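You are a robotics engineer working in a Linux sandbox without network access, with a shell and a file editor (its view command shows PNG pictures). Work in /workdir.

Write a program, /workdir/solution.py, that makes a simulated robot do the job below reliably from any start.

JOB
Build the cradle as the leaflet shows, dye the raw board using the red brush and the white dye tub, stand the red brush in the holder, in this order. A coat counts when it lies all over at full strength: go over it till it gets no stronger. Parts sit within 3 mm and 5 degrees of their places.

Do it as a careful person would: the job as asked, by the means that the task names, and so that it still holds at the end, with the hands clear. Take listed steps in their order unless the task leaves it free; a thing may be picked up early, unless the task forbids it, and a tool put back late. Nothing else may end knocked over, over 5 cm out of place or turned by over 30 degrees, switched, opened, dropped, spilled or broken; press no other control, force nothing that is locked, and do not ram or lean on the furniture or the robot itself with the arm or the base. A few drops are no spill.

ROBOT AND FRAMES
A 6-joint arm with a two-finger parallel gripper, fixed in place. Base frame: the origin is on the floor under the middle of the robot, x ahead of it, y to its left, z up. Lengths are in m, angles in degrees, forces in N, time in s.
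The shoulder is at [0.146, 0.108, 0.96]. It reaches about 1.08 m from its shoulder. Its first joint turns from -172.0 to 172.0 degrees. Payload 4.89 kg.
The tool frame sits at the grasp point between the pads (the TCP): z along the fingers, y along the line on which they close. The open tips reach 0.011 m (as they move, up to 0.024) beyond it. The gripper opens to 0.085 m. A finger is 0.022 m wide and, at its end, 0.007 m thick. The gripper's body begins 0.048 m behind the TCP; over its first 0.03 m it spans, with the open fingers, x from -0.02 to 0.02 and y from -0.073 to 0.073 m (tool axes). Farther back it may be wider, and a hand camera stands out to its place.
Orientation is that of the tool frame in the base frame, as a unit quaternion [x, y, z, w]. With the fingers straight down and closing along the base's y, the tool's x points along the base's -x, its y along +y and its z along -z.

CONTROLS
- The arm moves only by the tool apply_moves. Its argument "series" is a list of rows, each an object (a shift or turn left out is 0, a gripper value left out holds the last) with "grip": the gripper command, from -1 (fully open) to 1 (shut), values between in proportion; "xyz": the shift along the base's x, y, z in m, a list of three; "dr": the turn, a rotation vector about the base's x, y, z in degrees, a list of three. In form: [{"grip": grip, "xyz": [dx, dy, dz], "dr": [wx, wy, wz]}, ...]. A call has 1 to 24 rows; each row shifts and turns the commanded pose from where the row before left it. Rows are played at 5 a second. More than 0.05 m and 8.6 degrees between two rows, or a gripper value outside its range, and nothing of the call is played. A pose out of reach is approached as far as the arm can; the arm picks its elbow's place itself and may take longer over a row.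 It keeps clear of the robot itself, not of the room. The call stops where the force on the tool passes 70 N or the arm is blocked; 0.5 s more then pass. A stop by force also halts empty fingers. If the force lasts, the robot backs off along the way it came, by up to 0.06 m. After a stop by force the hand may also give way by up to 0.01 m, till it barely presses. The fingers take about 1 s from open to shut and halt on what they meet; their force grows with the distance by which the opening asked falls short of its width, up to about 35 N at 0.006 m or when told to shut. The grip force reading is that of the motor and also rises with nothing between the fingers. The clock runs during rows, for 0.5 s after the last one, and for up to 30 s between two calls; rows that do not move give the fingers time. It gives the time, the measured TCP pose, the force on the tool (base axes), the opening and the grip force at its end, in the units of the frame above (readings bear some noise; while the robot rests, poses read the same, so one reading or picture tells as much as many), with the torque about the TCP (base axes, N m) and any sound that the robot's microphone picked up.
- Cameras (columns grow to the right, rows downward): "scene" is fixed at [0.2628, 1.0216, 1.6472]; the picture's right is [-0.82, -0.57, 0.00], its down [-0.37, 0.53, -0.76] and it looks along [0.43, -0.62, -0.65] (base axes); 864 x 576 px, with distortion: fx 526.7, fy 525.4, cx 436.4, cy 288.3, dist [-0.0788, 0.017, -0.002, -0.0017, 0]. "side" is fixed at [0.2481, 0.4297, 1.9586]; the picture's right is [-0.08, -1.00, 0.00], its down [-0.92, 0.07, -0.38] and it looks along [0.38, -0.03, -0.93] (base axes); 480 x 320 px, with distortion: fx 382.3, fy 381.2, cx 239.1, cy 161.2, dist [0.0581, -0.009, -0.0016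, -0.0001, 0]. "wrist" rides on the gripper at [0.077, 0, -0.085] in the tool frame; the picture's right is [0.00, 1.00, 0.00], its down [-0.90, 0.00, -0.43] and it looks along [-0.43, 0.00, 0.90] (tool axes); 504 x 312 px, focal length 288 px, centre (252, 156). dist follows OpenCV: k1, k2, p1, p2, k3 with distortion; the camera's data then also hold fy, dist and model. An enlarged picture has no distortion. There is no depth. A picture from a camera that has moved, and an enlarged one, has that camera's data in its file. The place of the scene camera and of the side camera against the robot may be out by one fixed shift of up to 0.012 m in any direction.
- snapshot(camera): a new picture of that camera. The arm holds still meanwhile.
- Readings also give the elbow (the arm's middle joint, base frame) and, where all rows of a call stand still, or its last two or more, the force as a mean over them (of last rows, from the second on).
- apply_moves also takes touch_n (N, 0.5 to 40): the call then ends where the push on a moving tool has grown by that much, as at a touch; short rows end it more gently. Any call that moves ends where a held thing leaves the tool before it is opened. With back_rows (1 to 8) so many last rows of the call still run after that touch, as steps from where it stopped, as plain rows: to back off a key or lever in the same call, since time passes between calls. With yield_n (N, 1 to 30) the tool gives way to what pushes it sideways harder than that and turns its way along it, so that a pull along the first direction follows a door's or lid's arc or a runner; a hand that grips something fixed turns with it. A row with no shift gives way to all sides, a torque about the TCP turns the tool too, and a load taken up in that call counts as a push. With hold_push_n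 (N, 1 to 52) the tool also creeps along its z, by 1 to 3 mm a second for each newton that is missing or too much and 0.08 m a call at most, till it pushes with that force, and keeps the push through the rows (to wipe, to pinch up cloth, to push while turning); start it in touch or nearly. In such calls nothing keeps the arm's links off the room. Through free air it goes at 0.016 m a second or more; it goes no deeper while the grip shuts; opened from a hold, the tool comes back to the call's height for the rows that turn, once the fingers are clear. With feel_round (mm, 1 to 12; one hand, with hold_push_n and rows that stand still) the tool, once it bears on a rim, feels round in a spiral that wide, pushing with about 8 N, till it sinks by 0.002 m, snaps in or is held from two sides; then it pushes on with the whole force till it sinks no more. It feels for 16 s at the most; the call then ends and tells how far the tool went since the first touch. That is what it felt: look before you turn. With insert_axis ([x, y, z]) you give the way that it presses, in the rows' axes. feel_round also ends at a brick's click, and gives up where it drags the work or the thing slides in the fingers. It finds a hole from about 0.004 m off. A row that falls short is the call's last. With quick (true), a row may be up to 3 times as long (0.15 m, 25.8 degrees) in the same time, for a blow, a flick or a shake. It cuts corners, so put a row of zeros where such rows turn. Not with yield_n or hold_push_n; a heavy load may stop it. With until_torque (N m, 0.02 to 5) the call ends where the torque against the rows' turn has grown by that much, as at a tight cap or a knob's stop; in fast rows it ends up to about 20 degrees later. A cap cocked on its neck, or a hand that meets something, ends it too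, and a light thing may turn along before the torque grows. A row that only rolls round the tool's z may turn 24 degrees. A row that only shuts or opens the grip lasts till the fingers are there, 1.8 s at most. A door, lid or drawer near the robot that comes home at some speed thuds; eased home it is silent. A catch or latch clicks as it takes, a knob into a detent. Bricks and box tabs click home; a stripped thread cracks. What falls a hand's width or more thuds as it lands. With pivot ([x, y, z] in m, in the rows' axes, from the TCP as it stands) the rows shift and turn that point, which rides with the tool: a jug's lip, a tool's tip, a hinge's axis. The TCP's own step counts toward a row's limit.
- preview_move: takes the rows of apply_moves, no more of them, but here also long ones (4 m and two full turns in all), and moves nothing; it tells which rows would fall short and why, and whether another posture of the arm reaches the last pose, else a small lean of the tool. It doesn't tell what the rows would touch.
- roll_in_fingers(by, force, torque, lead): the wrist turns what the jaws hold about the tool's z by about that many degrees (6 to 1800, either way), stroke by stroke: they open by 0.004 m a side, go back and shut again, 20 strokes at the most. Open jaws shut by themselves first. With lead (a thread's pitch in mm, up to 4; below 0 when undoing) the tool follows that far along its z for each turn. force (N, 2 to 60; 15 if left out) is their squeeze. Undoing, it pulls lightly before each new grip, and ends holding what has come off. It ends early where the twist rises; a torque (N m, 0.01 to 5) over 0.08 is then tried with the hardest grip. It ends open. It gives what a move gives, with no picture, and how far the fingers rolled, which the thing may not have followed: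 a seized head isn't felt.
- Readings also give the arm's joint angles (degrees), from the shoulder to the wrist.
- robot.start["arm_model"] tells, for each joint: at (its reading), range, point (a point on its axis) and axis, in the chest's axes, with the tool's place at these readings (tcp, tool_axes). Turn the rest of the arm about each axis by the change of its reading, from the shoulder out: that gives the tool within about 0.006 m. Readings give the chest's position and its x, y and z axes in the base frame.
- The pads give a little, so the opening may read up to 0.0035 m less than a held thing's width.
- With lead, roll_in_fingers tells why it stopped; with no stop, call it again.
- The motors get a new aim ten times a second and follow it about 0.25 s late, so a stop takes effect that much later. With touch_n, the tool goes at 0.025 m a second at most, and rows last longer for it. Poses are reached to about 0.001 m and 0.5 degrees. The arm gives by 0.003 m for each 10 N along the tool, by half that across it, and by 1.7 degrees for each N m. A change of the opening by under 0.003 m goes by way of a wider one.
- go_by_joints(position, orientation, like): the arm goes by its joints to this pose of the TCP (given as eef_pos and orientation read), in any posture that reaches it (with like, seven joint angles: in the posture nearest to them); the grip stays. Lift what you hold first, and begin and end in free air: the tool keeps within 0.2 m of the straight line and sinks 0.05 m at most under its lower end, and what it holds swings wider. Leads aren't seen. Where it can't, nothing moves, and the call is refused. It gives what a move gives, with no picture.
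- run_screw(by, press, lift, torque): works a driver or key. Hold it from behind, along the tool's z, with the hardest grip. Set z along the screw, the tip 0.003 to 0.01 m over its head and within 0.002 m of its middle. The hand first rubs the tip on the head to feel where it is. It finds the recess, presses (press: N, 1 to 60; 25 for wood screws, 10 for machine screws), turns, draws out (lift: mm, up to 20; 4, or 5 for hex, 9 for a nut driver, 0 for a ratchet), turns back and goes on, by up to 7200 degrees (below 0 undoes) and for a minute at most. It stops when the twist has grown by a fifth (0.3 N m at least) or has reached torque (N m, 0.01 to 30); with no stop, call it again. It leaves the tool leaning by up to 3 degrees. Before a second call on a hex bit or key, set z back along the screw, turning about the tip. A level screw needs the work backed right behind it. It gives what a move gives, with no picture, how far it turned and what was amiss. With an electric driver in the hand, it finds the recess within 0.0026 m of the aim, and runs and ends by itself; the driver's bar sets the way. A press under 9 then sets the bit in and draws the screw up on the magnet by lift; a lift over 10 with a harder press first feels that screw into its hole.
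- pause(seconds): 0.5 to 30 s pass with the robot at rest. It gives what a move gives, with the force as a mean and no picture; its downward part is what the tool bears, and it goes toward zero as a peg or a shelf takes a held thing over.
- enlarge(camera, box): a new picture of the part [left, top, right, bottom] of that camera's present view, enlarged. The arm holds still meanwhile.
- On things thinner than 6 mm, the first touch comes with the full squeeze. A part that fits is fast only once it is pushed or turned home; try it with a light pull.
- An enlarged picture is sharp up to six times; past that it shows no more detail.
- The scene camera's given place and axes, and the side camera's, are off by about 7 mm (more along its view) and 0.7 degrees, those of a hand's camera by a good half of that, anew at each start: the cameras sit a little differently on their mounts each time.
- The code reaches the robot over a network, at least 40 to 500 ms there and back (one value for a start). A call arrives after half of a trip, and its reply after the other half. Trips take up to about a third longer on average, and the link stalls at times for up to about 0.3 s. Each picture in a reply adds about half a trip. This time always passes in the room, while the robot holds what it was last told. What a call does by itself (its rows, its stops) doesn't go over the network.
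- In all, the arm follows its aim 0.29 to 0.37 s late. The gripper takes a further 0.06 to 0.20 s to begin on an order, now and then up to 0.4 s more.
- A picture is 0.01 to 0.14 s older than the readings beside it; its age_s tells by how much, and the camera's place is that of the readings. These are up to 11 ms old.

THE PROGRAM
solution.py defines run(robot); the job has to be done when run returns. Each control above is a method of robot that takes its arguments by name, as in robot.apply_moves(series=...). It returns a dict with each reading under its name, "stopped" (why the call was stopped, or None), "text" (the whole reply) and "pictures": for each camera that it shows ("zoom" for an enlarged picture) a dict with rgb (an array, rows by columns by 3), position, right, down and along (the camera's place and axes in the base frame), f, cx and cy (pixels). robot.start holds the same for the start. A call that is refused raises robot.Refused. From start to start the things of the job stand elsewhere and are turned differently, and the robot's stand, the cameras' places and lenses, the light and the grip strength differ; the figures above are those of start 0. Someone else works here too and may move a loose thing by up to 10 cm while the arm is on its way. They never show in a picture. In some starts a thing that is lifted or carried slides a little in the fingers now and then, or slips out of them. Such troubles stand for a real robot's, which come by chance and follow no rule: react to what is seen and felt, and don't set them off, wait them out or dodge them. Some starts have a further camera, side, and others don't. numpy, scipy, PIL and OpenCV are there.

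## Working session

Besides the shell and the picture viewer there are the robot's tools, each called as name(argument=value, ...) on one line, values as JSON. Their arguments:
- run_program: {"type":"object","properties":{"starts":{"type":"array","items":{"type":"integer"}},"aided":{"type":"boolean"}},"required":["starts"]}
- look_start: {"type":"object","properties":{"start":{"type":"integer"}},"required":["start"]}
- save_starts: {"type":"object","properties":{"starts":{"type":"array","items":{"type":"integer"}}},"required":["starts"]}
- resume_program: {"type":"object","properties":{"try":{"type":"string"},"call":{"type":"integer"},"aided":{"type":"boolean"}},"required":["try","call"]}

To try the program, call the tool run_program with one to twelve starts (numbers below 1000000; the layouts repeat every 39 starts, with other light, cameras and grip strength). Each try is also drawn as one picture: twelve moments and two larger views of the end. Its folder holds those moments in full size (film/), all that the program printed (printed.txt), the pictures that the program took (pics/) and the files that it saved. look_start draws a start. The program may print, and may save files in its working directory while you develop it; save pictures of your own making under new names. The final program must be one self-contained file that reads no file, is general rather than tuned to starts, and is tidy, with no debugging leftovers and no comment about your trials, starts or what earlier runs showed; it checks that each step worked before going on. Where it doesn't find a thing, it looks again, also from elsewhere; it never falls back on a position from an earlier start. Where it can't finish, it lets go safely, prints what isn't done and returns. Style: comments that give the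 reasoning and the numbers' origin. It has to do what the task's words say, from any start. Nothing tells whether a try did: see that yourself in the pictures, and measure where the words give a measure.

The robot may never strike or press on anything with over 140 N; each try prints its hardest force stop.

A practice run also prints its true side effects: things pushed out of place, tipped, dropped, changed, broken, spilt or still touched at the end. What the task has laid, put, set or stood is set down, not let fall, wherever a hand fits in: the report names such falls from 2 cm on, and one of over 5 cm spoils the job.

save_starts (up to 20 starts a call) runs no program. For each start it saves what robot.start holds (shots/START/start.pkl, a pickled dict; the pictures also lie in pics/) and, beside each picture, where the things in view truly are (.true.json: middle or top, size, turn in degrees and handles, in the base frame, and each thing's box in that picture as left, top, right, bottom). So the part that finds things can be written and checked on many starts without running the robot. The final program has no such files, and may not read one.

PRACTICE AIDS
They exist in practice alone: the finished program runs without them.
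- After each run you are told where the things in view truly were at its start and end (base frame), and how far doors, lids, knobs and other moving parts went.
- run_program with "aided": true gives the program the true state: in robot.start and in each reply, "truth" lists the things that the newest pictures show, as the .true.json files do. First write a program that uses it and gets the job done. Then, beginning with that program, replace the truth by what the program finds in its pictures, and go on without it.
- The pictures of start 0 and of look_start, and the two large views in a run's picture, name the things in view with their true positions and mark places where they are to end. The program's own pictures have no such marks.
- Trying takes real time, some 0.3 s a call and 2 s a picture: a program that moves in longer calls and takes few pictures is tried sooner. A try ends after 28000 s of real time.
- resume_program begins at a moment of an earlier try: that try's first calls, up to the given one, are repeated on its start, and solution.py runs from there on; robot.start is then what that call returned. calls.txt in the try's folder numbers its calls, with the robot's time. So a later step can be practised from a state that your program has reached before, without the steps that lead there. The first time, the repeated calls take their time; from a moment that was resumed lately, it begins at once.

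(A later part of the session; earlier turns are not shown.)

```bash
cd /workdir; cat dev/src/30_arm.py dev/src/35_eye.py
```

```text
# ---------------------------------------------------------------- the arm
DOWN = pose(turn=(0, 180, 0))  # fingers down, closing along y, camera on the robot's side
WIDE_OPEN = 0.085
ROW_SHIFT, ROW_TURN = 0.04, 7.5  # per row, under the limits of 0.05 m and 8.6 degrees


def fingertip(opening):
    """How far the tips reach past the TCP: they swing on links 57 mm long, from 11 to 24 mm."""
    link = 0.05715
    return 0.024 - link + np.sqrt(link ** 2 - (opening / 2 - 0.0055) ** 2)


def hand_boxes(opening):
    """The hand's outline in the tool frame, from the figures given and from pictures of it."""
    half, tip = opening / 2 / MM, fingertip(opening) / MM
    spans = [(-20, 20, -45, 45, -100, -48), (-40, 40, -40, 40, -300, -78),  # palm, body and wrist
             (-57, 99, -15, 15, -135, -82)]  # camera, its strut and the plug opposite
    # Each finger hangs on a slanting link, 16 mm thick, from its heel up to the knuckle.
    heel, knuckle = np.array([half + 25, tip - 51]), np.array([57 + 0.17 * half, -63 - 0.55 * half])
    slant = np.degrees(np.arctan2(knuckle[0] - heel[0], heel[1] - knuckle[1]))
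    length = np.linalg.norm(knuckle - heel)
    side = np.concatenate([
        boxes((-11, 11, half, half + 8, tip - 11, tip), (-11, 11, half, half + 14, tip - 42, tip - 11),
              (-19, 19, half, half + 22, -50, tip - 42), (-15, 15, 0, knuckle[0] + 6, -100, knuckle[1])),
        pose((0, *heel * MM), (slant, 0, 0)) @ boxes((-15, 15, -8, 8, -length - 6, 6))])
    return np.concatenate([boxes(*spans), side, flat((0, 0, 0), 180) @ side])


class Arm:
    """Moves the tool through poses.

    The tool drifts a few millimetres off its commanded pose as it travels, but its reading is true.
    So every move starts from the reading, and fine work goes in short steps that each correct the last.
    """

    def __init__(self, robot):
        self.robot = robot
        self.reading = robot.start
        self.last = self.tool  # where the latest call began
        self.holding = 0  # the width of what is held
        model = robot.start["arm_model"]
        point, axis = np.array(model["point"]), np.array(model["axis"])

        def link(a, b):
            return np.linalg.norm(np.cross(point[b] - point[a], axis[1]))

        self.shoulder = point[0] + robot.start["chest position"]
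        self.length = link(1, 3) + link(3, 4)
        self.side_offset = (point[5] - point[0]) @ axis[1]
        self.wrist_offset = (point[5] - point[6]) @ axis[5]
        self.hand_length = (model["tcp"] - point[5]) @ axis[6]
        self.roll_limit = model["range"][6][1]

    @property
    def tool(self):
        turn = Rotation.from_quat(self.reading["orientation"]).as_rotvec(degrees=True)
        return pose(self.reading["eef_pos"], turn)

    @property
    def opening(self):
        return self.reading["gripper_width"]

    @property
    def force(self):
        return np.array(self.reading["ft_force"])

    def posture(self, tools):
        """Shoulder heading, forearm end and wrist roll for tool poses, in closed form."""
        centre = tools[:, :3, 3] - self.hand_length * tools[:, :3, 2] - self.shoulder
        distance = np.hypot(centre[:, 0], centre[:, 1])
        heading = (np.arctan2(centre[:, 1], centre[:, 0])
                   - np.arcsin(np.minimum(self.side_offset / distance, 1)))
        left = np.column_stack([-np.sin(heading), np.cos(heading), 0 * heading])
        outward = unit(np.cross(tools[:, :3, 2], left))
        forearm_end = centre - self.wrist_offset * outward - self.side_offset * left
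        roll = np.arctan2((outward * tools[:, :3, 1]).sum(1), -(outward * tools[:, :3, 0]).sum(1))
        return np.degrees(heading), forearm_end, np.degrees(roll)

    def spare_reach(self, tools):
        """How much farther the arm could stretch at each pose; below 0 it does not get there."""
        _, forearm_end, roll = self.posture(np.reshape(tools, (-1, 4, 4)))
        spare = self.length - np.linalg.norm(forearm_end, axis=1)
        return np.where(abs(roll) < self.roll_limit - 4, spare, -1.0)

    def line(self, start, end, step=ROW_SHIFT):
        """Poses on a straight line, a row apart, turning the way that the last joint allows."""
        ends = np.array([start, end])
        heading, _, roll = self.posture(ends)
        # The turn is split into a yaw and a lean, so that what is held level stays level.
        # The yaw is unwrapped by the joint's angle.
        spin = Rotation.from_matrix((ends @ DOWN)[:, :3, :3])
        quat = spin.as_quat()
        yaw = np.degrees(2 * np.arctan2(quat[:, 2], quat[:, 3]))
        yaw = heading - roll + wrap(yaw - heading + roll)
        lean = (Rotation.from_euler("z", -yaw[:, None], degrees=True) * spin).as_rotvec(degrees=True)
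        angle = abs(yaw[1] - yaw[0]) + np.linalg.norm(lean[1] - lean[0])
        shift = end[:3, 3] - start[:3, 3]
        rows = int(np.ceil(max(np.linalg.norm(shift) / step, angle / ROW_TURN, 1)))
        s = np.arange(1, rows + 1)[:, None] / rows
        return list(flat(start[:3, 3] + s * shift, yaw[0] + s[:, 0] * (yaw[1] - yaw[0]))
                    @ pose(turn=lean[0] + s * (lean[1] - lean[0])) @ DOWN)

    def play(self, rows, **options):
        """Plays rows; returns whether they ended at a touch that was asked for."""
        self.last = self.tool
        self.reading = self.robot.apply_moves(series=rows, **options)
        stop = self.reading["stopped"] or ""
        touched = "as much as was asked" in stop
        if stop and not touched:
            self.reading = self.robot.pause(seconds=1)  # lets the fingers close up if they are empty
        if self.opening < self.holding - 0.006:
            self.holding = 0
            raise Lost("it slipped out of the fingers")
        if stop and not touched:
            raise Trouble(f"the arm was stopped: {stop}")
        return touched

    def follow(self, path, **options):
        """Runs through the poses; returns whether that ended at a touch."""
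        while len(path):
            stretch = [self.tool] + self.line(self.tool, path[0], 0.048) + list(path[1:])
            stretch, path = stretch[:23], stretch[23:]
            rows = [{"xyz": (b[:3, 3] - a[:3, 3]).tolist(), "dr": turn_of(b @ inv(a)).tolist()}
                    for a, b in zip(stretch, stretch[1:])]
            if self.play(rows + [{}, {}], **options):  # the still rows let it come to rest
                return True
        return False

    def straight(self, end, step=ROW_SHIFT, **options):
        return self.follow(self.line(self.tool, end, step), **options)

    def settle(self, target, within=0.0007):
        """Corrects the pose till it is that close to the target; each move jitters by 0.4 mm."""
        for _ in range(4):
            off = target @ inv(self.tool)
            if abs(target - self.tool)[:3, 3].max() < within and np.linalg.norm(turn_of(off)) < 0.25:
                break
            self.straight(target)

    def creep(self, target, step, touch):
        """Goes to the target in corrected steps; returns whether it touched something on the way."""
        return any(self.straight(waypoint, touch_n=touch) for waypoint in self.line(self.tool, target, step))

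    def grip(self, opening):
        """Sets the fingers to that opening; 0 shuts them with the full force."""
        self.holding = 0
        self.play([{"grip": float(np.clip(1 - 2 * opening / WIDE_OPEN, -1, 1))}])


# ---------------------------------------------------------------- seeing
# How far a fit may move a thing: shifts (m) and turns (degrees) about its middle, along the base's axes.
SLIDING = np.array([0.010, 0.010, 0, 0, 0, 5])
FLOATING = np.array([0.010, 0.010, 0.010, 0, 0, 5])
TUMBLING = np.array([0.010, 0.010, 0.010, 5, 5, 5])
MOUNT_ERROR = np.array([0.003, 0.003, 0.006, 0.4, 0.4, 0.4])  # as the robot's data sheet gives it
CORNERS = np.array(list(itertools.product((-1, 1), repeat=3)))


def colours(rgb):
    """log(R / G), log(G / B) and log lightness: a colour cast only shifts them."""
    logs = np.log(cv2.GaussianBlur(rgb.astype(np.float32), (0, 0), 0.8) + 4)
    return np.dstack([logs[..., 0] - logs[..., 1], logs[..., 1] - logs[..., 2], logs.mean(2)])


def sample(image, pixels):
    """The image's values at those (column, row) places; NaN outside it."""
    flat_pixels = pixels.reshape(-1, 2).astype(np.float32)
    padded = np.resize(flat_pixels, (len(flat_pixels) // 1000 + 1, 1000, 2))  # remap wants short rows
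    values = cv2.remap(image, padded, None, cv2.INTER_LINEAR, borderValue=(np.nan,) * 4)
    return values.reshape(-1, *image.shape[2:])[:len(flat_pixels)].reshape(pixels.shape[:-1] + image.shape[2:])


def camera_of(picture):
    axes = Rotation.from_matrix(np.column_stack([picture["right"], picture["down"], picture["along"]]))
    return pose(picture["position"], axes.as_rotvec(degrees=True))


class View:
    """A picture from the hand's camera, with the fingers blanked out."""

    def __init__(self, eye, picture, opening):
        self.eye, self.rgb = eye, picture["rgb"]
        self.given = camera_of(picture)
        self.focal = picture["f"]
        self.centre = np.array([picture["cx"], picture["cy"]]) - 0.5
        fingers = np.zeros(self.rgb.shape[:2], np.uint8)
        for corners in apply(inv(eye.mount) @ hand_boxes(opening)[3:], CORNERS):
            if corners[:, 2].min() > 0.005:
                cv2.fillConvexPoly(fingers, cv2.convexHull(self.pixels(corners).astype(np.int32)), 1)
        self.blank = np.where(cv2.dilate(fingers, np.ones((7, 7))), np.nan, 0).astype(np.float32)
        self.colour = colours(self.rgb) + self.blank[..., None]
        # For edges: lightness and two colour differences, weighted to show wood against a grey as clearly.
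        mix = np.array([[1, 1, 1], [6, -6, 0], [0, 6, -6]], np.float32) / 3
        self.signal = cv2.GaussianBlur(self.rgb.astype(np.float32), (0, 0), 0.6) @ mix.T + self.blank[..., None]
        self.maps = {}

    @property
    def camera(self):
        return self.given @ self.eye.correction

    def pixels(self, seen):
        return self.focal * seen[..., :2] / np.maximum(seen[..., 2:], 1e-3) + self.centre

    def project(self, points):
        return self.pixels(apply(inv(self.camera), points))

    def likeness(self, tint):
        """For each pixel, from 0 to 1, how well it fits a tint."""
        if tint not in self.maps:
            red, yellow, lightness = np.moveaxis(self.colour - self.eye.white, 2, 0)
            values = np.degrees(np.arctan2(yellow, red)), np.hypot(red, yellow), lightness
            self.maps[tint] = np.prod([np.clip(0.5 + np.minimum(value - low, high - value) / soft, 0, 1)
                                       for value, (low, high), soft in zip(values, tint, (6, 0.05, 0.3))], axis=0)
        return self.maps[tint]

    def outline(self, shape, frame, covers):
        """The edge points in sight, in the shape's frame; their tangents; and which have the background beside them."""
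        eye = apply(inv(frame), self.camera[:3, 3])
        point, one, other, widths = shape.edges.transpose(1, 0, 2)
        tangent, sight = np.cross(one, other), unit(eye - point)
        facing = np.column_stack([(one * sight).sum(1), (other * sight).sum(1)])
        rim = facing.min(1) < 0
        # The two edges of a face that shows as a sliver, only a pixel or two wide, run into each other.
        shows = facing * widths[:, :2].clip(0.012, 0.06) * self.focal / np.linalg.norm(eye - point, axis=1)[:, None]
        keep = np.where(rim, shows.max(1) > 1.2, shows.min(1) > 2.4) & (abs((tangent * sight).sum(1)) < 0.995)
        outward = unit(np.cross(tangent, sight))
        outward *= np.sign((outward * (one + other)).sum(1))[:, None]
        outward[~rim] = unit(one + other)[~rim]
        screens = np.concatenate([shape.solid, inv(frame) @ swollen(covers, 0.0015)])
        keep[keep] = ~blocked(eye, (point + 3e-4 * (one + other))[keep], screens)
        return (point + FILLET * (outward - one - other))[keep], tangent[keep], outward[keep], rim[keep]

    def find_edges(self, shape, frame, covers, reach):
        """Searches across each edge point, `reach` pixels either way, for the strongest step in the picture.

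        Gives the points, their normals in the picture, the steps' places along these, and their strengths.
        """
        point, tangent, outward, rim = self.outline(shape, frame, covers)
        at = self.project(apply(frame, point))
        along = unit(self.project(apply(frame, point + MM * tangent)) - at)
        normal = along[:, ::-1] * (1, -1)
        normal *= np.sign(((self.project(apply(frame, point + MM * outward)) - at) * normal).sum(1))[:, None]
        offsets = np.arange(-reach - 1.5, reach + 1.6, 0.5)
        across = at[:, None] + offsets[:, None] * normal[:, None]
        profile = np.mean([sample(self.signal, across + s * along[:, None]) for s in (-1, 0, 1)], axis=0)
        step = np.linalg.norm(profile[:, 2:] - profile[:, :-2], axis=2) / (profile[:, :, :1].mean(1) + 20)
        peak = (step[:, 1:-1] >= step[:, :-2]) & (step[:, 1:-1] > step[:, 2:])
        # At a rim the thing's tint should end; elsewhere any step counts, the nearer the better.
        like = np.nan_to_num(sample(self.likeness(shape.tint), across))
        ends = np.clip(like[:, :-4] - like[:, 4:], 0, 1) * rim[:, None]
        merit = np.sqrt(step[:, 1:-1]) * peak * (1 + 2 * ends) * np.exp(-0.5 * (offsets[2:-2] / (reach + 0.5)) ** 2)
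        seen = np.nonzero(np.isfinite(step).all(1))[0]
        best = merit[seen].argmax(1)
        before, top, after = (step[seen, best + k] for k in range(3))
        shift = offsets[best + 2] + 0.25 * np.clip((after - before) / (2 * top - before - after + 1e-9), -1, 1)
        strength = np.clip(top / 0.05, 0, 1) ** 2 * peak[seen, best]  # grain and noise make steps of about 0.01
        return point[seen], normal[seen], (at[seen] * normal[seen]).sum(1) + shift, strength


class Eye:
    """Finds things in views: roughly by their tint, then finely by their edges."""

    def __init__(self, robot, arm):
        self.robot, self.arm = robot, arm
        self.given_mount = inv(arm.tool) @ camera_of(robot.start["pictures"]["wrist"])
        self.correction = np.eye(4)
        self.white = np.zeros(3, np.float32)
        self.random = np.random.default_rng(0)

    @property
    def mount(self):
        return self.given_mount @ self.correction

    def look(self):
        return View(self, self.robot.snapshot(camera="wrist")["pictures"]["wrist"], self.arm.opening)

    def balance(self, views):
        """Takes the bench, the largest light and nearly grey area, for white."""
        colour = np.concatenate([view.colour.reshape(-1, 3) for view in views])
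        grey = colour[np.hypot(colour[:, 0], colour[:, 1]) < 0.22]
        self.white = np.median(grey[grey[:, 2] > np.percentile(grey[:, 2], 60)], axis=0)
        for view in views:
            view.maps.clear()

    def tinted(self, tint, views, points):
        """From 0 to 1, how well all views that see a point agree that it has the tint; NaN if none sees it."""
        logs = np.log(0.1 + 0.9 * np.array([sample(view.likeness(tint), view.project(points)) for view in views]))
        count = np.isfinite(logs).sum(0)
        return np.where(count, (np.exp(np.nansum(logs, axis=0) / np.maximum(count, 1)) - 0.1) / 0.9, np.nan)

    def match(self, shape, views, frames):
        """Near 1 for poses with the tint inside the outline and not around it."""
        core, shell = (self.tinted(shape.tint, views, apply(frames, probes)) for probes in (shape.core, shape.shell))
        return np.nan_to_num(core, nan=0.3).mean(-1) - 0.7 * np.nan_to_num(shell, nan=0.3).mean(-1)

    @staticmethod
    def nudged(shape, frame, change, pivot=None):
        """The pose shifted along and turned about the pivot's axes; by default the base's, at its middle."""
        if pivot is None:
            pivot = pose(apply(frame, shape.core.mean(0)))
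        return pivot @ pose(change[..., :3], change[..., 3:]) @ inv(pivot) @ frame

    def climb(self, shape, views, frames, give, pivot=None):
        """Lets the best-matching of the poses climb, each by itself; gives those that end apart, best first."""
        score = np.concatenate([self.match(shape, views, part) for part in np.array_split(frames, 10)])
        frames = frames[np.argsort(-score)]
        # Of nearly equal poses only the best goes on, so that one look-alike cannot crowd out the thing.
        cells = np.round(np.column_stack([frames[:, :3, 3] / (3 * give[:3].max()), 2 * frames[:, :3, 0]]))
        frames = frames[np.sort(np.unique(cells, axis=0, return_index=True)[1])[:40]]
        for scale in np.geomspace(1.2, 0.1, 12):
            change = self.random.normal(size=(len(frames), 16, 6)) * give * scale
            change[:, 0] = 0
            tries = np.array([self.nudged(shape, frame, steps, pivot) for frame, steps in zip(frames, change)])
            score = self.match(shape, views, tries)
            frames, score = tries[range(len(frames)), score.argmax(1)], score.max(1)
        distinct = []
        for frame in frames[np.argsort(-score)]:
            if all(np.linalg.norm(frame[:3, 3] - other[:3, 3]) > 0.008 for other in distinct):
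                distinct.append(frame)
        return distinct

    def fit(self, shape, frame, views, give, covers, reach=4, pivot=None, calibrate=False):
        """Fits the shape's edges to the views; gives the pose and the share of edges that the views bear out.

        With `calibrate` the camera's place on the hand is fitted along with it.
        """
        scale = np.concatenate([give, MOUNT_ERROR * calibrate])
        free = np.nonzero(scale)[0]
        before = self.correction

        def placed(x):
            self.correction = before @ pose((x * scale)[6:9], (x * scale)[9:])
            return self.nudged(shape, frame, (x * scale)[:6], pivot)

        def misses(x):
            moved = placed(x)
            return np.concatenate([(view.project(apply(moved, point)) * normal).sum(1) - found
                                   for view, (point, normal, found, _) in zip(views, edges)])

        x = np.zeros(12)
        for pixels in (reach, reach, max(reach / 2, 2), 2, 1.5):
            edges = [view.find_edges(shape, placed(x), covers, pixels) for view in views]
            strength = np.concatenate([edge[3] for edge in edges])
            if len(strength) < 12:
                return placed(0 * x), 0.0
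            miss = misses(x)
            slopes = np.column_stack([(misses(x + 0.01 * np.eye(12)[k]) - miss) / 0.01 for k in free])
            step = np.zeros(len(free))
            for tolerance in pixels * np.array([1, 0.5, 0.33, 0.33]):
                # Neighbouring points err alike, so each counts as if it were good to only a pixel.
                weighted = slopes.T * strength / (1 + ((miss + slopes @ step) / tolerance) ** 2)
                step = -np.linalg.solve(weighted @ slopes + np.eye(len(free)), weighted @ miss + x[free])
            x[free] += step
        borne = self.borne_out(shape, placed(x), views, covers)
        return placed(x), float(borne.sum() / max(len(borne), 12))

    @staticmethod
    def borne_out(shape, frame, views, covers):
        """For each edge point in sight, from 0 to 1, how well it shows within 0.8 pixels or, close up, 0.5 mm."""
        borne = []
        for view in views:
            point, normal, found, strength = view.find_edges(shape, frame, covers, 1.5)
            point = apply(frame, point)
            slack = np.maximum(0.8, 0.0005 * view.focal / np.linalg.norm(point - view.camera[:3, 3], axis=1))
            borne.append(strength * np.exp(-0.5 * (((view.project(point) * normal).sum(1) - found) / slack) ** 2))
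        return np.concatenate(borne)

    def track(self, shape, frame, views, give, covers, reach, roam, slide, pivot=None):
        """A fit that also tries poses farther off than the edges lead, unless it is plainly right.

        These are some multiples of `roam` away or, as long edges fit all along their line, slid by up to `slide`.
        """
        fits = [max((self.fit(shape, frame, views, give, covers, pixels, pivot) for pixels in (reach, reach / 3)),
                    key=lambda fit: fit[1])]
        if fits[0][1] > 0.74:
            return fits[0]
        shown = self.borne_out(shape, fits[0][0], views, covers).sum()
        near = self.nudged(shape, frame, 2 * roam * self.random.standard_t(3, (3000, 6)).clip(-6, 6), pivot)
        slid = fits[0][0] @ pose(np.outer(np.linspace(-slide, slide, 200), (1, 0, 0)))
        for starts in (near, slid):
            for start in self.climb(shape, views, starts, roam, pivot)[:4]:
                moved, borne = self.fit(shape, start, views, give, covers, reach, pivot)
                # To count it has to be clearly better, and not just have its missing edges out of sight.
                if self.borne_out(shape, moved, views, covers).sum() > shown + 4:
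                    fits.append((moved, borne - 0.1))
        return max(fits, key=lambda fit: fit[1])

    def nails_shown(self, frame, views, covers):
        """How much darker than their surroundings the places are where a bar at this pose has its nails."""
        dark = []
        for view in views:
            points = apply(frame, NAILS)
            points = points[~blocked(view.camera[:3, 3], points, np.concatenate([frame @ BAR.solid, covers]))]
            thin = cv2.morphologyEx(colours(view.rgb)[..., 2], cv2.MORPH_BLACKHAT, np.ones((7, 7)))
            dark += list(sample(thin + view.blank, view.project(points)))
        return np.nansum(dark) / len(NAILS) / len(views)
```

```bash
cd /workdir; cat dev/src/40_plan.py dev/src/50_scout.py
```

```text
# ---------------------------------------------------------------- planning
HOVER = 0.05  # the open hand comes in this far above a grasp: over the tallest part (36 mm)
LIFT = 0.022  # parts are carried low, so that one that slips has little way to fall
PLAY = 0.010  # the fingers come down this much wider than what they take


def about_length(shape, angle):
    """A turn of a shape about its own long axis."""
    return shape.middle @ pose(turn=(angle, 0, 0)) @ inv(shape.middle)


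def lowest(solid):
    return (solid[..., 2, 3] - abs(solid[..., 2, :3]).sum(-1)).min(-1)


def highest(solid):
    return (solid[..., 2, 3] + abs(solid[..., 2, :3]).sum(-1)).max(-1)


def squared(frame):
    """The pose, turned about its origin till its most upright axis is quite upright."""
    up = frame[2, :3]
    axis = frame[:3, abs(up).argmax()] * np.sign(up[abs(up).argmax()])
    turn = Rotation.align_vectors([(0, 0, 1)], [axis])[0].as_rotvec(degrees=True)
    return pose(frame[:3, 3], turn) @ pose(-frame[:3, 3]) @ frame


def resting(shape, frame, level):
    """The pose, raised or lowered till the shape touches that level."""
    return raised(frame, level - lowest(frame @ shape.hull))


class Grasp:
    """The tool's pose in a part's frame, the width between the pads, and what speaks against it."""

    def __init__(self, frame=None, width=0, cost=np.inf, roll=0):
        self.frame, self.width, self.cost, self.roll = frame, width, cost, roll


class Planner:
    """Chooses grasps, viewpoints and routes that the arm reaches and that touch nothing."""

    def __init__(self, arm, eye):
        self.arm, self.eye = arm, eye
        self.things = []
        self.fixtures = self.ground = boxes((0, 2000, -2000, 2000, 0, 1))
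        self.origin, self.bench, self.front = np.eye(4), 0.0, 0.0

    def lay_out(self, plate):
        """Takes the plate's frame (y toward the robot) for the bench's.

        The fingertips work 3 mm over bench and plate, so as obstacles these lie 10 mm too low.
        Behind the plate the bench is cluttered; that part of it counts as one obstacle in two steps.
        """
        self.origin, self.bench = plate, plate[2, 3]
        self.ground = plate @ np.concatenate([boxes((-1500, 1000, -1000, 300, -100, 0)), PLATE.solid])
        clutter = plate @ boxes((-1500, 1000, -1000, -95, 0, 40), (-1500, 1000, -1000, -210, 0, 150))
        self.fixtures = np.concatenate([raised(self.ground, -0.010), clutter])

    def obstacles(self, *without):
        return np.concatenate([self.fixtures] + [thing.hull for thing in self.things if thing not in without])

    def room(self, tools, moving, obstacles):
        """Clearance at each tool pose, of the boxes that ride with it and of the forearm's end."""
        tools = np.reshape(tools, (-1, 4, 4))
        joint = np.tile(boxes((-65, 65) * 3), (len(tools), 1, 1))
        joint[:, :3, 3] = self.arm.posture(tools)[1] + self.arm.shoulder
        placed = np.concatenate([tools[:, None] @ moving, joint[:, None]], axis=1)
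        return gaps(placed.reshape(-1, 4, 4), obstacles).reshape(len(tools), -1).min(1)

    @staticmethod
    def detours(start, end):
        """Ways between two poses: straight, or higher up and nearer to the robot, turning early, late or evenly."""
        a, b = start[:3, 3], end[:3, 3]
        yield [start, end]
        for rise, back in itertools.product((0, 0.01, 0.02, 0.035, 0.05, 0.08, 0.12, 0.2, 0.3), (0, 0.02, 0.04, 0.07, 0.11, 0.22)):
            z, x = max(a[2], b[2]) + rise, min(a[0], b[0]) - back
            for xa, xb in ((a[0] - back, b[0] - back), (x, x)):
                up, above, early, late = start.copy(), end.copy(), end.copy(), start.copy()
                up[:3, 3] = early[:3, 3] = xa, a[1], z
                above[:3, 3] = late[:3, 3] = xb, b[1], z
                yield from ([start, up, above, end], [start, early, above, end], [start, up, late, end],
                            [start, up, early, above, end], [start, up, late, above, end])

    def drawback(self, way, load):
        """What speaks against a way. A load may slip, so it is kept low, back from the bench's edge and off the tub."""
        path = apply(np.array(way), np.zeros(3) if load is None else load)
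        legs = np.linalg.norm(np.diff(path, axis=0), axis=1)
        cost = legs.sum() + 0.02 * len(way) + 3 * path[1:, 2].max()
        if load is None:
            return cost
        outward = apply(inv(self.origin), path)[:, 1]
        tub = next(thing for thing in self.things if thing.shape is TUB)
        over_tub = np.linalg.norm(np.linspace(path[:-1], path[1:], 20)[..., :2] - tub.place[:2], axis=2) < 0.065
        return cost + 50 * (outward.max() - max(self.front - 0.06, outward[0], outward[-1])).clip(0) + 4 * over_tub.mean(0) @ legs

    def route(self, end, moving, obstacles, load=None):
        """Poses from here to `end` along the best way that keeps clear; `load` is a held thing's middle in the tool frame."""
        start = self.arm.tool
        a, b = start[:3, 3], end[:3, 3]
        options = sorted(((self.drawback(way, load), way) for way in self.detours(start, end)), key=lambda item: item[0])
        at_ends = self.room([start, end], moving, obstacles)
        reach = min(0.008, self.arm.spare_reach([start, end]).min() - MM)
        least, best = np.inf, None
        for cost, way in options:
            if cost >= least:
                break
            fine = np.array([t for p, q in zip(way, way[1:]) for t in self.arm.line(p, q, 0.015)])
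            if self.arm.spare_reach(fine).min() < reach:
                continue
            # 16 mm cover the drift and a slide in the fingers; close to the ends less has to do.
            from_ends = np.linalg.norm(fine[:, None, :3, 3] - [a, b], axis=2)
            wanted = np.minimum((at_ends - MM + 0.1 * from_ends).min(1), 0.016)
            room = self.room(fine, moving, obstacles)
            short = max((wanted - room).max(), 0)
            cost += (short / 0.010) ** 2
            if cost < least and short < 0.010 and room.min() > min(0.002, at_ends.min() - MM):
                least, best = cost, way
        if best is None:
            raise Trouble("found no clear route")
        # A still row at each corner lets the arm catch up with its aim.
        return [t for p, q in zip(best, best[1:]) for t in self.arm.line(p, q, ROW_SHIFT if load is None else 0.03) + [q]]

    def viewpoint(self, target, distance, yaw, moving, tilt=(0, 0)):
        """A tool pose whose camera looks at `target`.

        The view is straight down (or tilted as asked) where the arm can; else it leans toward the robot.
        """
        ray = self.eye.mount[:3, :3] @ unit(np.array([0, -0.05, 1]))  # a little clear of the fingers
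        upright = pose(turn=(0, np.degrees(np.arctan2(-ray[0], ray[2])), 0)) @ DOWN
        outward = unit((target - self.arm.shoulder) * (1, 1, 0))
        options = sorted(itertools.product(range(0, 51, 5), (0, -15, 15, -30, 30, -60, 60, -90, 90), (1, 1.25, 1.6)),
                         key=lambda o: o[0] + abs(o[1]) / 2 + 60 * (o[2] - 1))
        for lean, spin, farther in options:
            tool = (pose(target, lean * np.cross((0, 0, -1), outward)) @ pose(turn=(*tilt, 0))
                    @ flat((0, 0, 0), yaw + spin) @ upright @ pose(-self.eye.mount[:3, 3] - ray * distance * farther))
            if self.arm.spare_reach(tool)[0] > 0.02 and self.room(tool, moving, self.obstacles())[0] > 0.025:
                return tool
        raise Trouble("found no place to look from")

    @functools.cache
    def grasps(self, shape):
        """For each of a part's four long faces: the width across it, grasps from that side, their costs."""
        families = []
        for face in range(4):
            width, height = shape.size[1:] if face % 2 == 0 else shape.size[:0:-1]
            offsets = np.linspace(-1, 1, 9) * shape.size[0] / 4
            if shape is BAR:  # between the bearers or outside them; from the side, past the nails
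                offsets = np.array([-64, -12, -8, -4, 0, 4, 8, 12, 64] if face % 2 == 0 else [-60, 60]) * MM
            if shape is BRUSH:  # on the thick of its handle
                offsets, width, height = np.linspace(0.025, 0.055, 4), min(width, 0.017), min(height, 0.017)
            tip = fingertip(width)
            toward = pose((0, 0, shape.size[2] / 2), (90 * face, 0, 0))
            frames, costs = [], []
            for side, lean in itertools.product((0, 180), range(-75, 76, 5)):
                sin, cos = np.sin(np.radians(lean)), np.cos(np.radians(lean))
                turn = flat((0, 0, 0), side) @ pose(turn=(0, lean, 0)) @ DOWN
                # Either the pads' middle lies on the part's axis, or, for a part that lies on something,
                # their lowest corner stays 3 or 7 mm over its far face, or 10 mm to pass over the plate's edge.
                deepest = tip * cos + 0.011 * abs(sin) - height / 2
                for above, past, cost in ((0.005 * cos, 0.005, 0), (deepest + 0.003, 0.014, 0.5),
                                          (deepest + 0.007, 0.014, 2), (deepest + 0.0105, 0.014, 4)):
                    for offset in offsets:
                        frames.append(toward @ pose((offset - past * turn[0, 2], 0, above)) @ turn)
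                        costs.append(cost + (abs(offset - 0.045) / 0.03 + (75 - abs(lean)) / 50 + (width > 0.015)
                                             if shape is BRUSH else abs(offset) / 0.03 + (lean / 45) ** 2))
            frames = np.array(frames)
            # A slide along the part shows only if the camera sees one of its cross edges.
            # That matters little for the board, which has nothing to fit into.
            normals = shape.edges[:, 1:3]
            across = (abs(normals @ toward[:3, 1]).max(1) < 0.5) & ((normals @ toward[:3, 2]).max(1) > 0.5)
            seen = np.array([apply(camera, shape.edges[across, 0]) for camera in inv(frames @ self.eye.mount)])
            down, far = seen[..., 1] / seen[..., 2], seen[..., 2]
            in_view = ((down > -0.46) & (down < 0.3) & (far < (0.25 if shape is BRUSH else 0.16))).any(1)
            hand = hand_boxes(width + PLAY)
            clear = gaps((frames[:, None] @ hand).reshape(-1, 4, 4), shape.hull).reshape(len(frames), -1).min(1)
            keep = clear > (0.003 if shape is not BRUSH else -0.001)
            families.append((width, frames[keep], (np.array(costs) + 4 * ~in_view * (shape is not BOARD))[keep]))
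        return families

    def strain(self, tools, opening, obstacles, steep=0.45):
        """Cost of working at these poses: it grows as clearance or reach run short."""
        hand = hand_boxes(opening)
        reach = np.minimum(self.arm.spare_reach(tools), self.arm.spare_reach(raised(tools, HOVER)))
        cost = np.full(len(tools), np.inf)
        usable = (lowest(tools[:, None] @ hand) > self.bench + 0.0015) & (reach > 0.003) & (tools[:, 2, 2] < -steep)
        if usable.any():
            usable[usable] = self.room(tools[usable], hand, self.ground[1:]) > 0.0015
        if usable.any():
            room = np.min([self.room(raised(tools[usable], up), hand, obstacles) for up in (0, HOVER)], axis=0)
            cost[usable] = np.where(room > MM, np.maximum(0.010 - room, 0) / 0.003, np.inf)
        return cost + np.maximum(0.02 - reach, 0) / 0.006

    def ways_to_take(self, part, frame, rolls=(0, -5, 5)):
        """The grasps that are possible with the part at that pose, cheapest first.

        Beside the leaflet the knuckles need room, so the hand may come down rolled a few degrees
        about the part's length; the part turns flush with the pads as they shut.
        """
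        found = []
        for (width, frames, costs), roll in itertools.product(self.grasps(part.shape), rolls):
            tools = frame @ about_length(part.shape, roll) @ frames
            total = costs + abs(roll) / 3 + self.strain(tools, width + PLAY, self.obstacles(part))
            found += [Grasp(frames[i], width, total[i], roll) for i in np.nonzero(np.isfinite(total))[0]]
        return sorted(found, key=lambda grasp: grasp.cost)

    def best_for(self, part, grasps, goals):
        """The cheapest of the grasps once holding the part at each of the goals is counted in."""
        best = Grasp()
        for width in {grasp.width for grasp in grasps}:
            group = [grasp for grasp in grasps if grasp.width == width]
            frames = np.array([grasp.frame for grasp in group])
            total = np.array([grasp.cost for grasp in group]) + np.mean(
                [self.strain(goal @ frames, width + PLAY, self.obstacles(part)) for goal in goals], axis=0)
            total += np.linalg.norm(turn_of(goals[0] @ inv(part.frame))) / 360  # the less turning the better
            if total.min() < best.cost:
                chosen = group[np.argmin(total)]
                best = Grasp(chosen.frame, width, total.min(), chosen.roll)
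        return best

    def spots(self, part, rests, toward):
        """Free places on the bench for a part, in any of those postures, the nearest on the way first."""
        shape, obstacles = part.shape, self.obstacles(part)[1:]
        grid = [(u, v, 0) for u in np.arange(-0.5, 0.45, 0.03) for v in np.arange(-0.03, self.front, 0.03)]
        places = apply(self.origin, grid)
        way = np.linalg.norm(places - part.place, axis=1) + 0.5 * np.linalg.norm(places - toward, axis=1)
        for place in places[np.argsort(way)]:
            for yaw, rest in itertools.product(range(0, 360, 45), rests):
                spot = resting(shape, flat(place, yaw_of(self.origin) + yaw) @ rest @ inv(shape.middle), self.bench)
                corners = apply(inv(self.origin) @ spot @ shape.hull, CORNERS)
                if corners[..., 1].max() < self.front - 0.015 and gaps(spot @ shape.hull, obstacles).min() > 0.02:
                    yield spot

    def by_way_of(self, part, grasps, goals):
        """A grasp and a place to set the part down, from which a second grasp takes it to one of the goals.

        A part that lies on the wrong face has to stand on its end in between: the hand can turn it
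        by a quarter about the line between the pads, but not about its length.
        """
        face = part.frame[2, :3] @ goals[0][2, :3] > 0.7
        rests = [np.eye(4)] if face else [pose(turn=(0, 90, 0)), pose(turn=(0, -90, 0))]
        best, best_spot, tried = Grasp(), None, 0
        for spot in itertools.islice(self.spots(part, rests, goals[0][:3, 3]), 400):
            first = self.best_for(part, grasps, [spot])
            if first.cost + 1 < best.cost:
                onward = self.ways_to_take(part, spot, rolls=(0,))
                first.cost += min(self.best_for(part, onward, [goal]).cost for goal in goals)
                tried += 1
                if first.cost < best.cost:
                    best, best_spot = first, spot
            if best.cost < 3 + tried / 4:  # the longer the search, the less choosy
                break
        return best, best_spot


# ---------------------------------------------------------------- keeping track of the things
PARTS = (BEARER, BAR, BOARD)
BENCH_WHITE = (-190, 190), (-1, 0.08), (-0.45, 1)
HALF_TURN = flat((0, 0, 0), 180)
CERTAIN = 1.2  # a search scores edges and tint, each up to 1
# Rows of survey poses (x, z and the y's), high over everything on the bench; the second is a second look.
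SWEEPS = ((0.55, 1.25, (-0.2, 0.15, 0.5)), (0.62, 1.22, (0.55, 0.27, -0.03, -0.33)))


class Scout:
    """Moves the hand about and knows where the things are."""

    def __init__(self, robot):
        self.arm = Arm(robot)
        self.eye = Eye(robot, self.arm)
        self.plan = Planner(self.arm, self.eye)
        self.things = self.plan.things
        self.held = self.grasp = None  # the thing in the fingers, and the tool's pose in its frame

    def all_of(self, *shapes):
        return [thing for thing in self.things if thing.shape in shapes]

    def others(self, thing):
        """The boxes of all other things whose places are known."""
        return self.plan.obstacles(thing, *(other for other in self.things if other.unsure))

    def top_of(self, part):
        """The uppermost of the parts that are stacked on this one, or else itself."""
        above = [other for other in self.all_of(*PARTS) if other is not self.held and not other.unsure
                 and other.centre[2] > part.centre[2] + 0.005 and gaps(part.hull, other.hull).min() < 0.002]
        return self.top_of(above[0]) if above else part

    def moving(self):
        hand = hand_boxes(self.arm.opening)
        return np.concatenate([hand, inv(self.grasp) @ self.held.shape.hull]) if self.held else hand

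    def travel(self, end):
        load = (inv(self.grasp) @ self.held.shape.middle)[:3, 3] if self.held else None
        self.arm.follow(self.plan.route(end, self.moving(), self.plan.obstacles(self.held), load))

    def missing(self, thing, frame, views):
        """Whether the views have that pose in plain sight and do not show the thing's tint there."""
        core, likeness = apply(frame, thing.shape.core), []
        for view in views:
            camera = view.camera[:3, 3]
            steep = unit(camera - core)[:, 2] > 0.75  # at a slant the tub's wall hides the dye
            plain = steep & ~blocked(camera, core, self.others(thing))
            like = self.eye.tinted(thing.shape.tint, [view], core)
            likeness += list(like[plain & np.isfinite(like)])
        return len(likeness) > 0.5 * len(core) and np.mean(likeness) < 0.25

    def look(self):
        """Takes a picture, and notes any loose thing that is not where it should be in it."""
        view = self.eye.look()
        if self.held:
            self.held.frame = self.arm.tool @ inv(self.grasp)
        for thing in self.all_of(TUB, BRUSH, *PARTS):
            if thing is not self.held and thing is self.top_of(thing) and self.missing(thing, thing.frame, [view]):
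                thing.unsure = True
        return view

    def look_at(self, target, distance, yaw, tilt=(0, 0)):
        self.travel(self.plan.viewpoint(np.asarray(target), distance, yaw, self.moving(), tilt))
        return self.look()

    def look_round(self, target, distance):
        """Three views from different sides, which together give heights and tilts."""
        return [self.look_at(target, distance, yaw, tilt) for yaw, tilt in ((-45, (28, 0)), (0, (0, -15)), (45, (-28, 0)))]

    def sweep(self, x, z, places):
        views = []
        for y in places:
            end = pose((x, y, z), (0, -15, 0)) @ DOWN
            self.travel(end) if self.things else self.arm.follow(self.arm.line(self.arm.tool, end) + [end])
            views.append(self.look())
        return views

    def possible(self, shape, frame, covers):
        """Whether a thing can lie at that pose: on something and in nothing, but for the error of measuring."""
        large = covers[np.linalg.norm(covers[:, :3, :3], axis=1).max(1) > 0.01]  # dowels do go into a bearer
        return (gaps(frame @ shape.solid[:1], large).min() > -0.006
                and gaps(frame @ shape.hull, np.concatenate([covers, self.plan.ground])).min() < 0.008)

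    def search(self, shape, views, region, rests, give, covers):
        """Looks for a shape in a region (a box), in any yaw and in postures near those given.

        Gives a score and the best pose, or 0 and None.
        Where `give` allows no change of height, the shape stands on the bench.
        """
        eye, found = self.eye, [(0, None)]
        for rest in rests:
            anchor = apply(rest, shape.core.mean(0))
            seeds = apply(region, eye.random.uniform(-1, 1, (60000, 3)))
            if not give[2]:
                seeds[:, 2] = self.plan.bench + anchor[2]
            seeds = seeds[eye.tinted(shape.tint, views, seeds) > 0.4]
            seeds = seeds[~inside(seeds, swollen(covers, 0.002))]
            if not len(seeds):
                continue
            count = 10000
            lean = eye.random.standard_t(2, (count, 3)).clip(-8, 8) * give[3:] * (1.5, 1.5, 0)
            frames = (flat(seeds[eye.random.integers(len(seeds), size=count)], eye.random.uniform(0, 360, count))
                      @ pose(turn=lean) @ pose(-anchor) @ rest)
            for frame in eye.climb(shape, views, frames, give)[:6]:
                for reach in (6, 3):
                    frame, borne = eye.fit(shape, frame, views, give, covers, reach)
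                frame, extra = self.orient(shape, frame, views, covers)
                match = eye.match(shape, views, frame)
                if borne > shape.enough and match > 0.25 and (shape is PLATE or self.possible(shape, frame, covers)):
                    found.append((borne + match + extra, frame))
        return max(found, key=lambda item: item[0])

    def orient(self, shape, frame, views, covers):
        """Turns a nail bar so that its row of four nails is where the model has it; says how plainly they show."""
        if shape is not BAR:
            return frame, 0
        shown = [self.eye.nails_shown(frame @ turn, views, covers) for turn in (np.eye(4), HALF_TURN)]
        return frame @ HALF_TURN if shown[1] > shown[0] else frame, 2 * max(shown)

    def strip(self, height=0):
        """The part of the bench that is worked on, from its front edge to the plate's back, as a box."""
        return self.plan.origin @ boxes((-750, 650, -90, self.plan.front / MM, 0, 1 + height / MM))[0]

    def lay_out(self, plate, views):
        """Goes by the plate from here on, and finds how far the bench's white top reaches in front of it."""
        self.plan.lay_out(plate.frame)
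        depths = np.arange(0.1, 0.4, 0.005)
        lines = apply(plate.frame, [(u, v, 0) for v in depths for u in np.arange(-0.5, 0.5, 0.01)])
        white = np.nan_to_num(self.eye.tinted(BENCH_WHITE, views, lines)).reshape(len(depths), -1).mean(1)
        self.plan.front = depths[white > 0.6 * white.max()].max()

    def discover(self, shape, views, region, rest, give):
        """Finds one more thing of that shape, with a second sweep from elsewhere if need be."""
        for again in (False, True):
            if again:
                views += self.sweep(*SWEEPS[1])
            _, frame = self.search(shape, views, region, [rest], give, self.others(None))
            if frame is not None and (shape is not TUB or self.is_white(frame, views)):
                self.things.append(Thing(shape, frame))
                return self.things[-1]
        raise Trouble(f"did not find the {shape.name}")

    def is_white(self, tub, views):
        """Whether a vessel's rim is about as light as the bench, unlike that of the dark pot."""
        rim = apply(tub, circle(0.042, 0.056, 24))
        lightness = np.concatenate([sample(view.colour, view.project(rim))[:, 2] for view in views])
        return np.nanmedian(lightness) - self.eye.white[2] > -0.7

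    def survey(self):
        """Finds everything, and on the way the camera's true place on the hand."""
        views = self.sweep(*SWEEPS[0])
        self.eye.balance(views)
        plate = self.discover(PLATE, views, boxes((400, 1100, -500, 900, 720, 900))[0], np.eye(4), FLOATING)
        if plate.frame[0, 1] > 0:
            plate.frame = plate.frame @ HALF_TURN
        self.lay_out(plate, views)
        # What stands tall has to be known before the hand comes lower.
        self.discover(LEAFLET, views, self.strip(), PROPPED, SLIDING)
        holder = self.discover(HOLDER, views, self.strip(), np.eye(4), SLIDING)
        brush = Thing(BRUSH, holder.frame @ IN_HOLDER)
        self.things.append(brush)
        # Seen from opposite sides and at a slant, the plate shows every error in the camera's given place.
        close = [self.look_at(plate.place, 0.32, yaw, tilt) for yaw, tilt in (
            (90, (25, 0)), (90, (0, 0)), (0, (0, -20)), (-90, (0, 0)), (-90, (-25, 0)))]
        before = self.plan.bench
        for reach in (10, 3):
            plate.frame, borne = self.eye.fit(PLATE, plate.frame, views + close, FLOATING, self.others(plate), reach, calibrate=True)
        if borne < PLATE.enough:
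            raise Trouble("could not calibrate the camera on the plate")
        self.lay_out(plate, views)
        for thing in self.all_of(LEAFLET, HOLDER):
            thing.frame = raised(thing.frame, self.plan.bench - before)
            thing.frame = self.eye.fit(thing.shape, thing.frame, views + close, SLIDING, self.others(thing), 6)[0]
        brush.frame, brush.unsure = holder.frame @ IN_HOLDER, False
        for shape in (TUB, BOARD, BEARER, BEARER, BAR, BAR):
            self.discover(shape, views, self.strip(), np.eye(4), SLIDING)

    def sighted(self, thing, views, give):
        """The pose at which the views show a thing near its last place, or None."""
        shape, covers = thing.shape, self.others(thing)
        frame, borne = self.eye.track(shape, thing.frame, views, give, covers, 6, roam=give, slide=0.1)
        there = borne > shape.enough and self.possible(shape, frame, covers) and not self.missing(thing, frame, views)
        return frame if there else None

    def confirm(self, thing, views, give):
        """Gives a thing's pose in the views; where they do not show it, it has to be searched for."""
        core = apply(thing.frame, thing.shape.core)
        if np.isfinite(self.eye.tinted(thing.shape.tint, views, core)).mean() < 0.2:
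            return thing.frame  # too little of it is in the pictures to tell
        frame = self.sighted(thing, views, give)
        thing.unsure = frame is None
        if thing.unsure:
            raise Trouble(f"the {thing.shape.name} is not where it was")
        return frame

    def locate(self, thing, views, give=SLIDING):
        thing.frame = self.confirm(thing, views, give)

    def hunt(self, thing, views, region):
        """Searches a region for a loose thing, lying in any way that it can."""
        shape, covers = thing.shape, self.others(thing)
        if shape not in (BRUSH, *PARTS):
            return self.search(shape, views, region, [np.eye(4)], SLIDING, covers)
        rests = [about_length(shape, 90 * k) for k in range(4 if shape in (BEARER, BAR) else 1)]
        score, frame = self.search(shape, views, region, rests + [ON_TIP] * (shape is BRUSH), TUMBLING, covers)
        if frame is None:
            return 0, None
        if shape is BEARER:
            frame = self.which_face(frame, views, covers)
        level = resting(shape, squared(frame), self.plan.bench)  # what lies nearly flat on the bench lies quite flat
        if abs(apply(level @ shape.hull, CORNERS) - apply(frame @ shape.hull, CORNERS)).max() < 0.003:
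            frame = self.eye.fit(shape, level, views, SLIDING, covers, 2)[0]
        return score, frame

    def which_face(self, frame, views, covers):
        """A bearer is nearly square: of the ways it can lie along a line, takes that with most edges borne out."""
        upright, ways = np.degrees(np.arctan2(-frame[2, 1], frame[2, 2])), []
        for roll in (0, *(upright + np.arange(0, 360, 90))):
            turned = frame @ about_length(BEARER, roll)
            for reach in (6, 3):
                turned = self.eye.fit(BEARER, turned, views, TUMBLING, covers, reach)[0]
            borne = self.eye.borne_out(BEARER, turned, views, covers)
            ways.append(((borne - 0.6).sum(), turned))  # an edge that does not show counts against it
        return max(ways, key=lambda way: way[0])[1]

    def find_again(self, thing):
        """Searches for a thing that was moved or has fallen: first around its last place, then everywhere."""
        shape, found = thing.shape, []
        for sweep in (None, *SWEEPS):
            centre = np.append(thing.centre[:2], self.plan.bench + 0.03)
            if sweep:
                views, region = self.sweep(*sweep), self.strip(0.15)
            else:
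                views, region = self.look_round(centre, 0.32), pose(centre) @ boxes((-200, 200, -200, 200, -30, 130))[0]
            score, frame = self.hunt(thing, views, region)
            if frame is not None and (sweep or np.linalg.norm(frame[:2, 3] - centre[:2]) > 0.1):
                views = self.look_round(apply(frame, shape.middle[:3, 3]), 0.28)  # it was too far off to measure well
                score, frame = self.hunt(thing, views, swollen(frame @ shape.hull, 0.03)[0])
            if frame is None and not sweep:  # the search by colour misses what is half hidden
                score, frame = 1, self.sighted(thing, views, 0.4 * TUMBLING if shape is BRUSH else SLIDING)
            if frame is not None:
                found.append((score, frame))
                if score > CERTAIN:
                    break
        if not found:
            raise Trouble(f"did not find the {shape.name} again")
        thing.frame, thing.unsure = max(found, key=lambda item: item[0])[1], False
```

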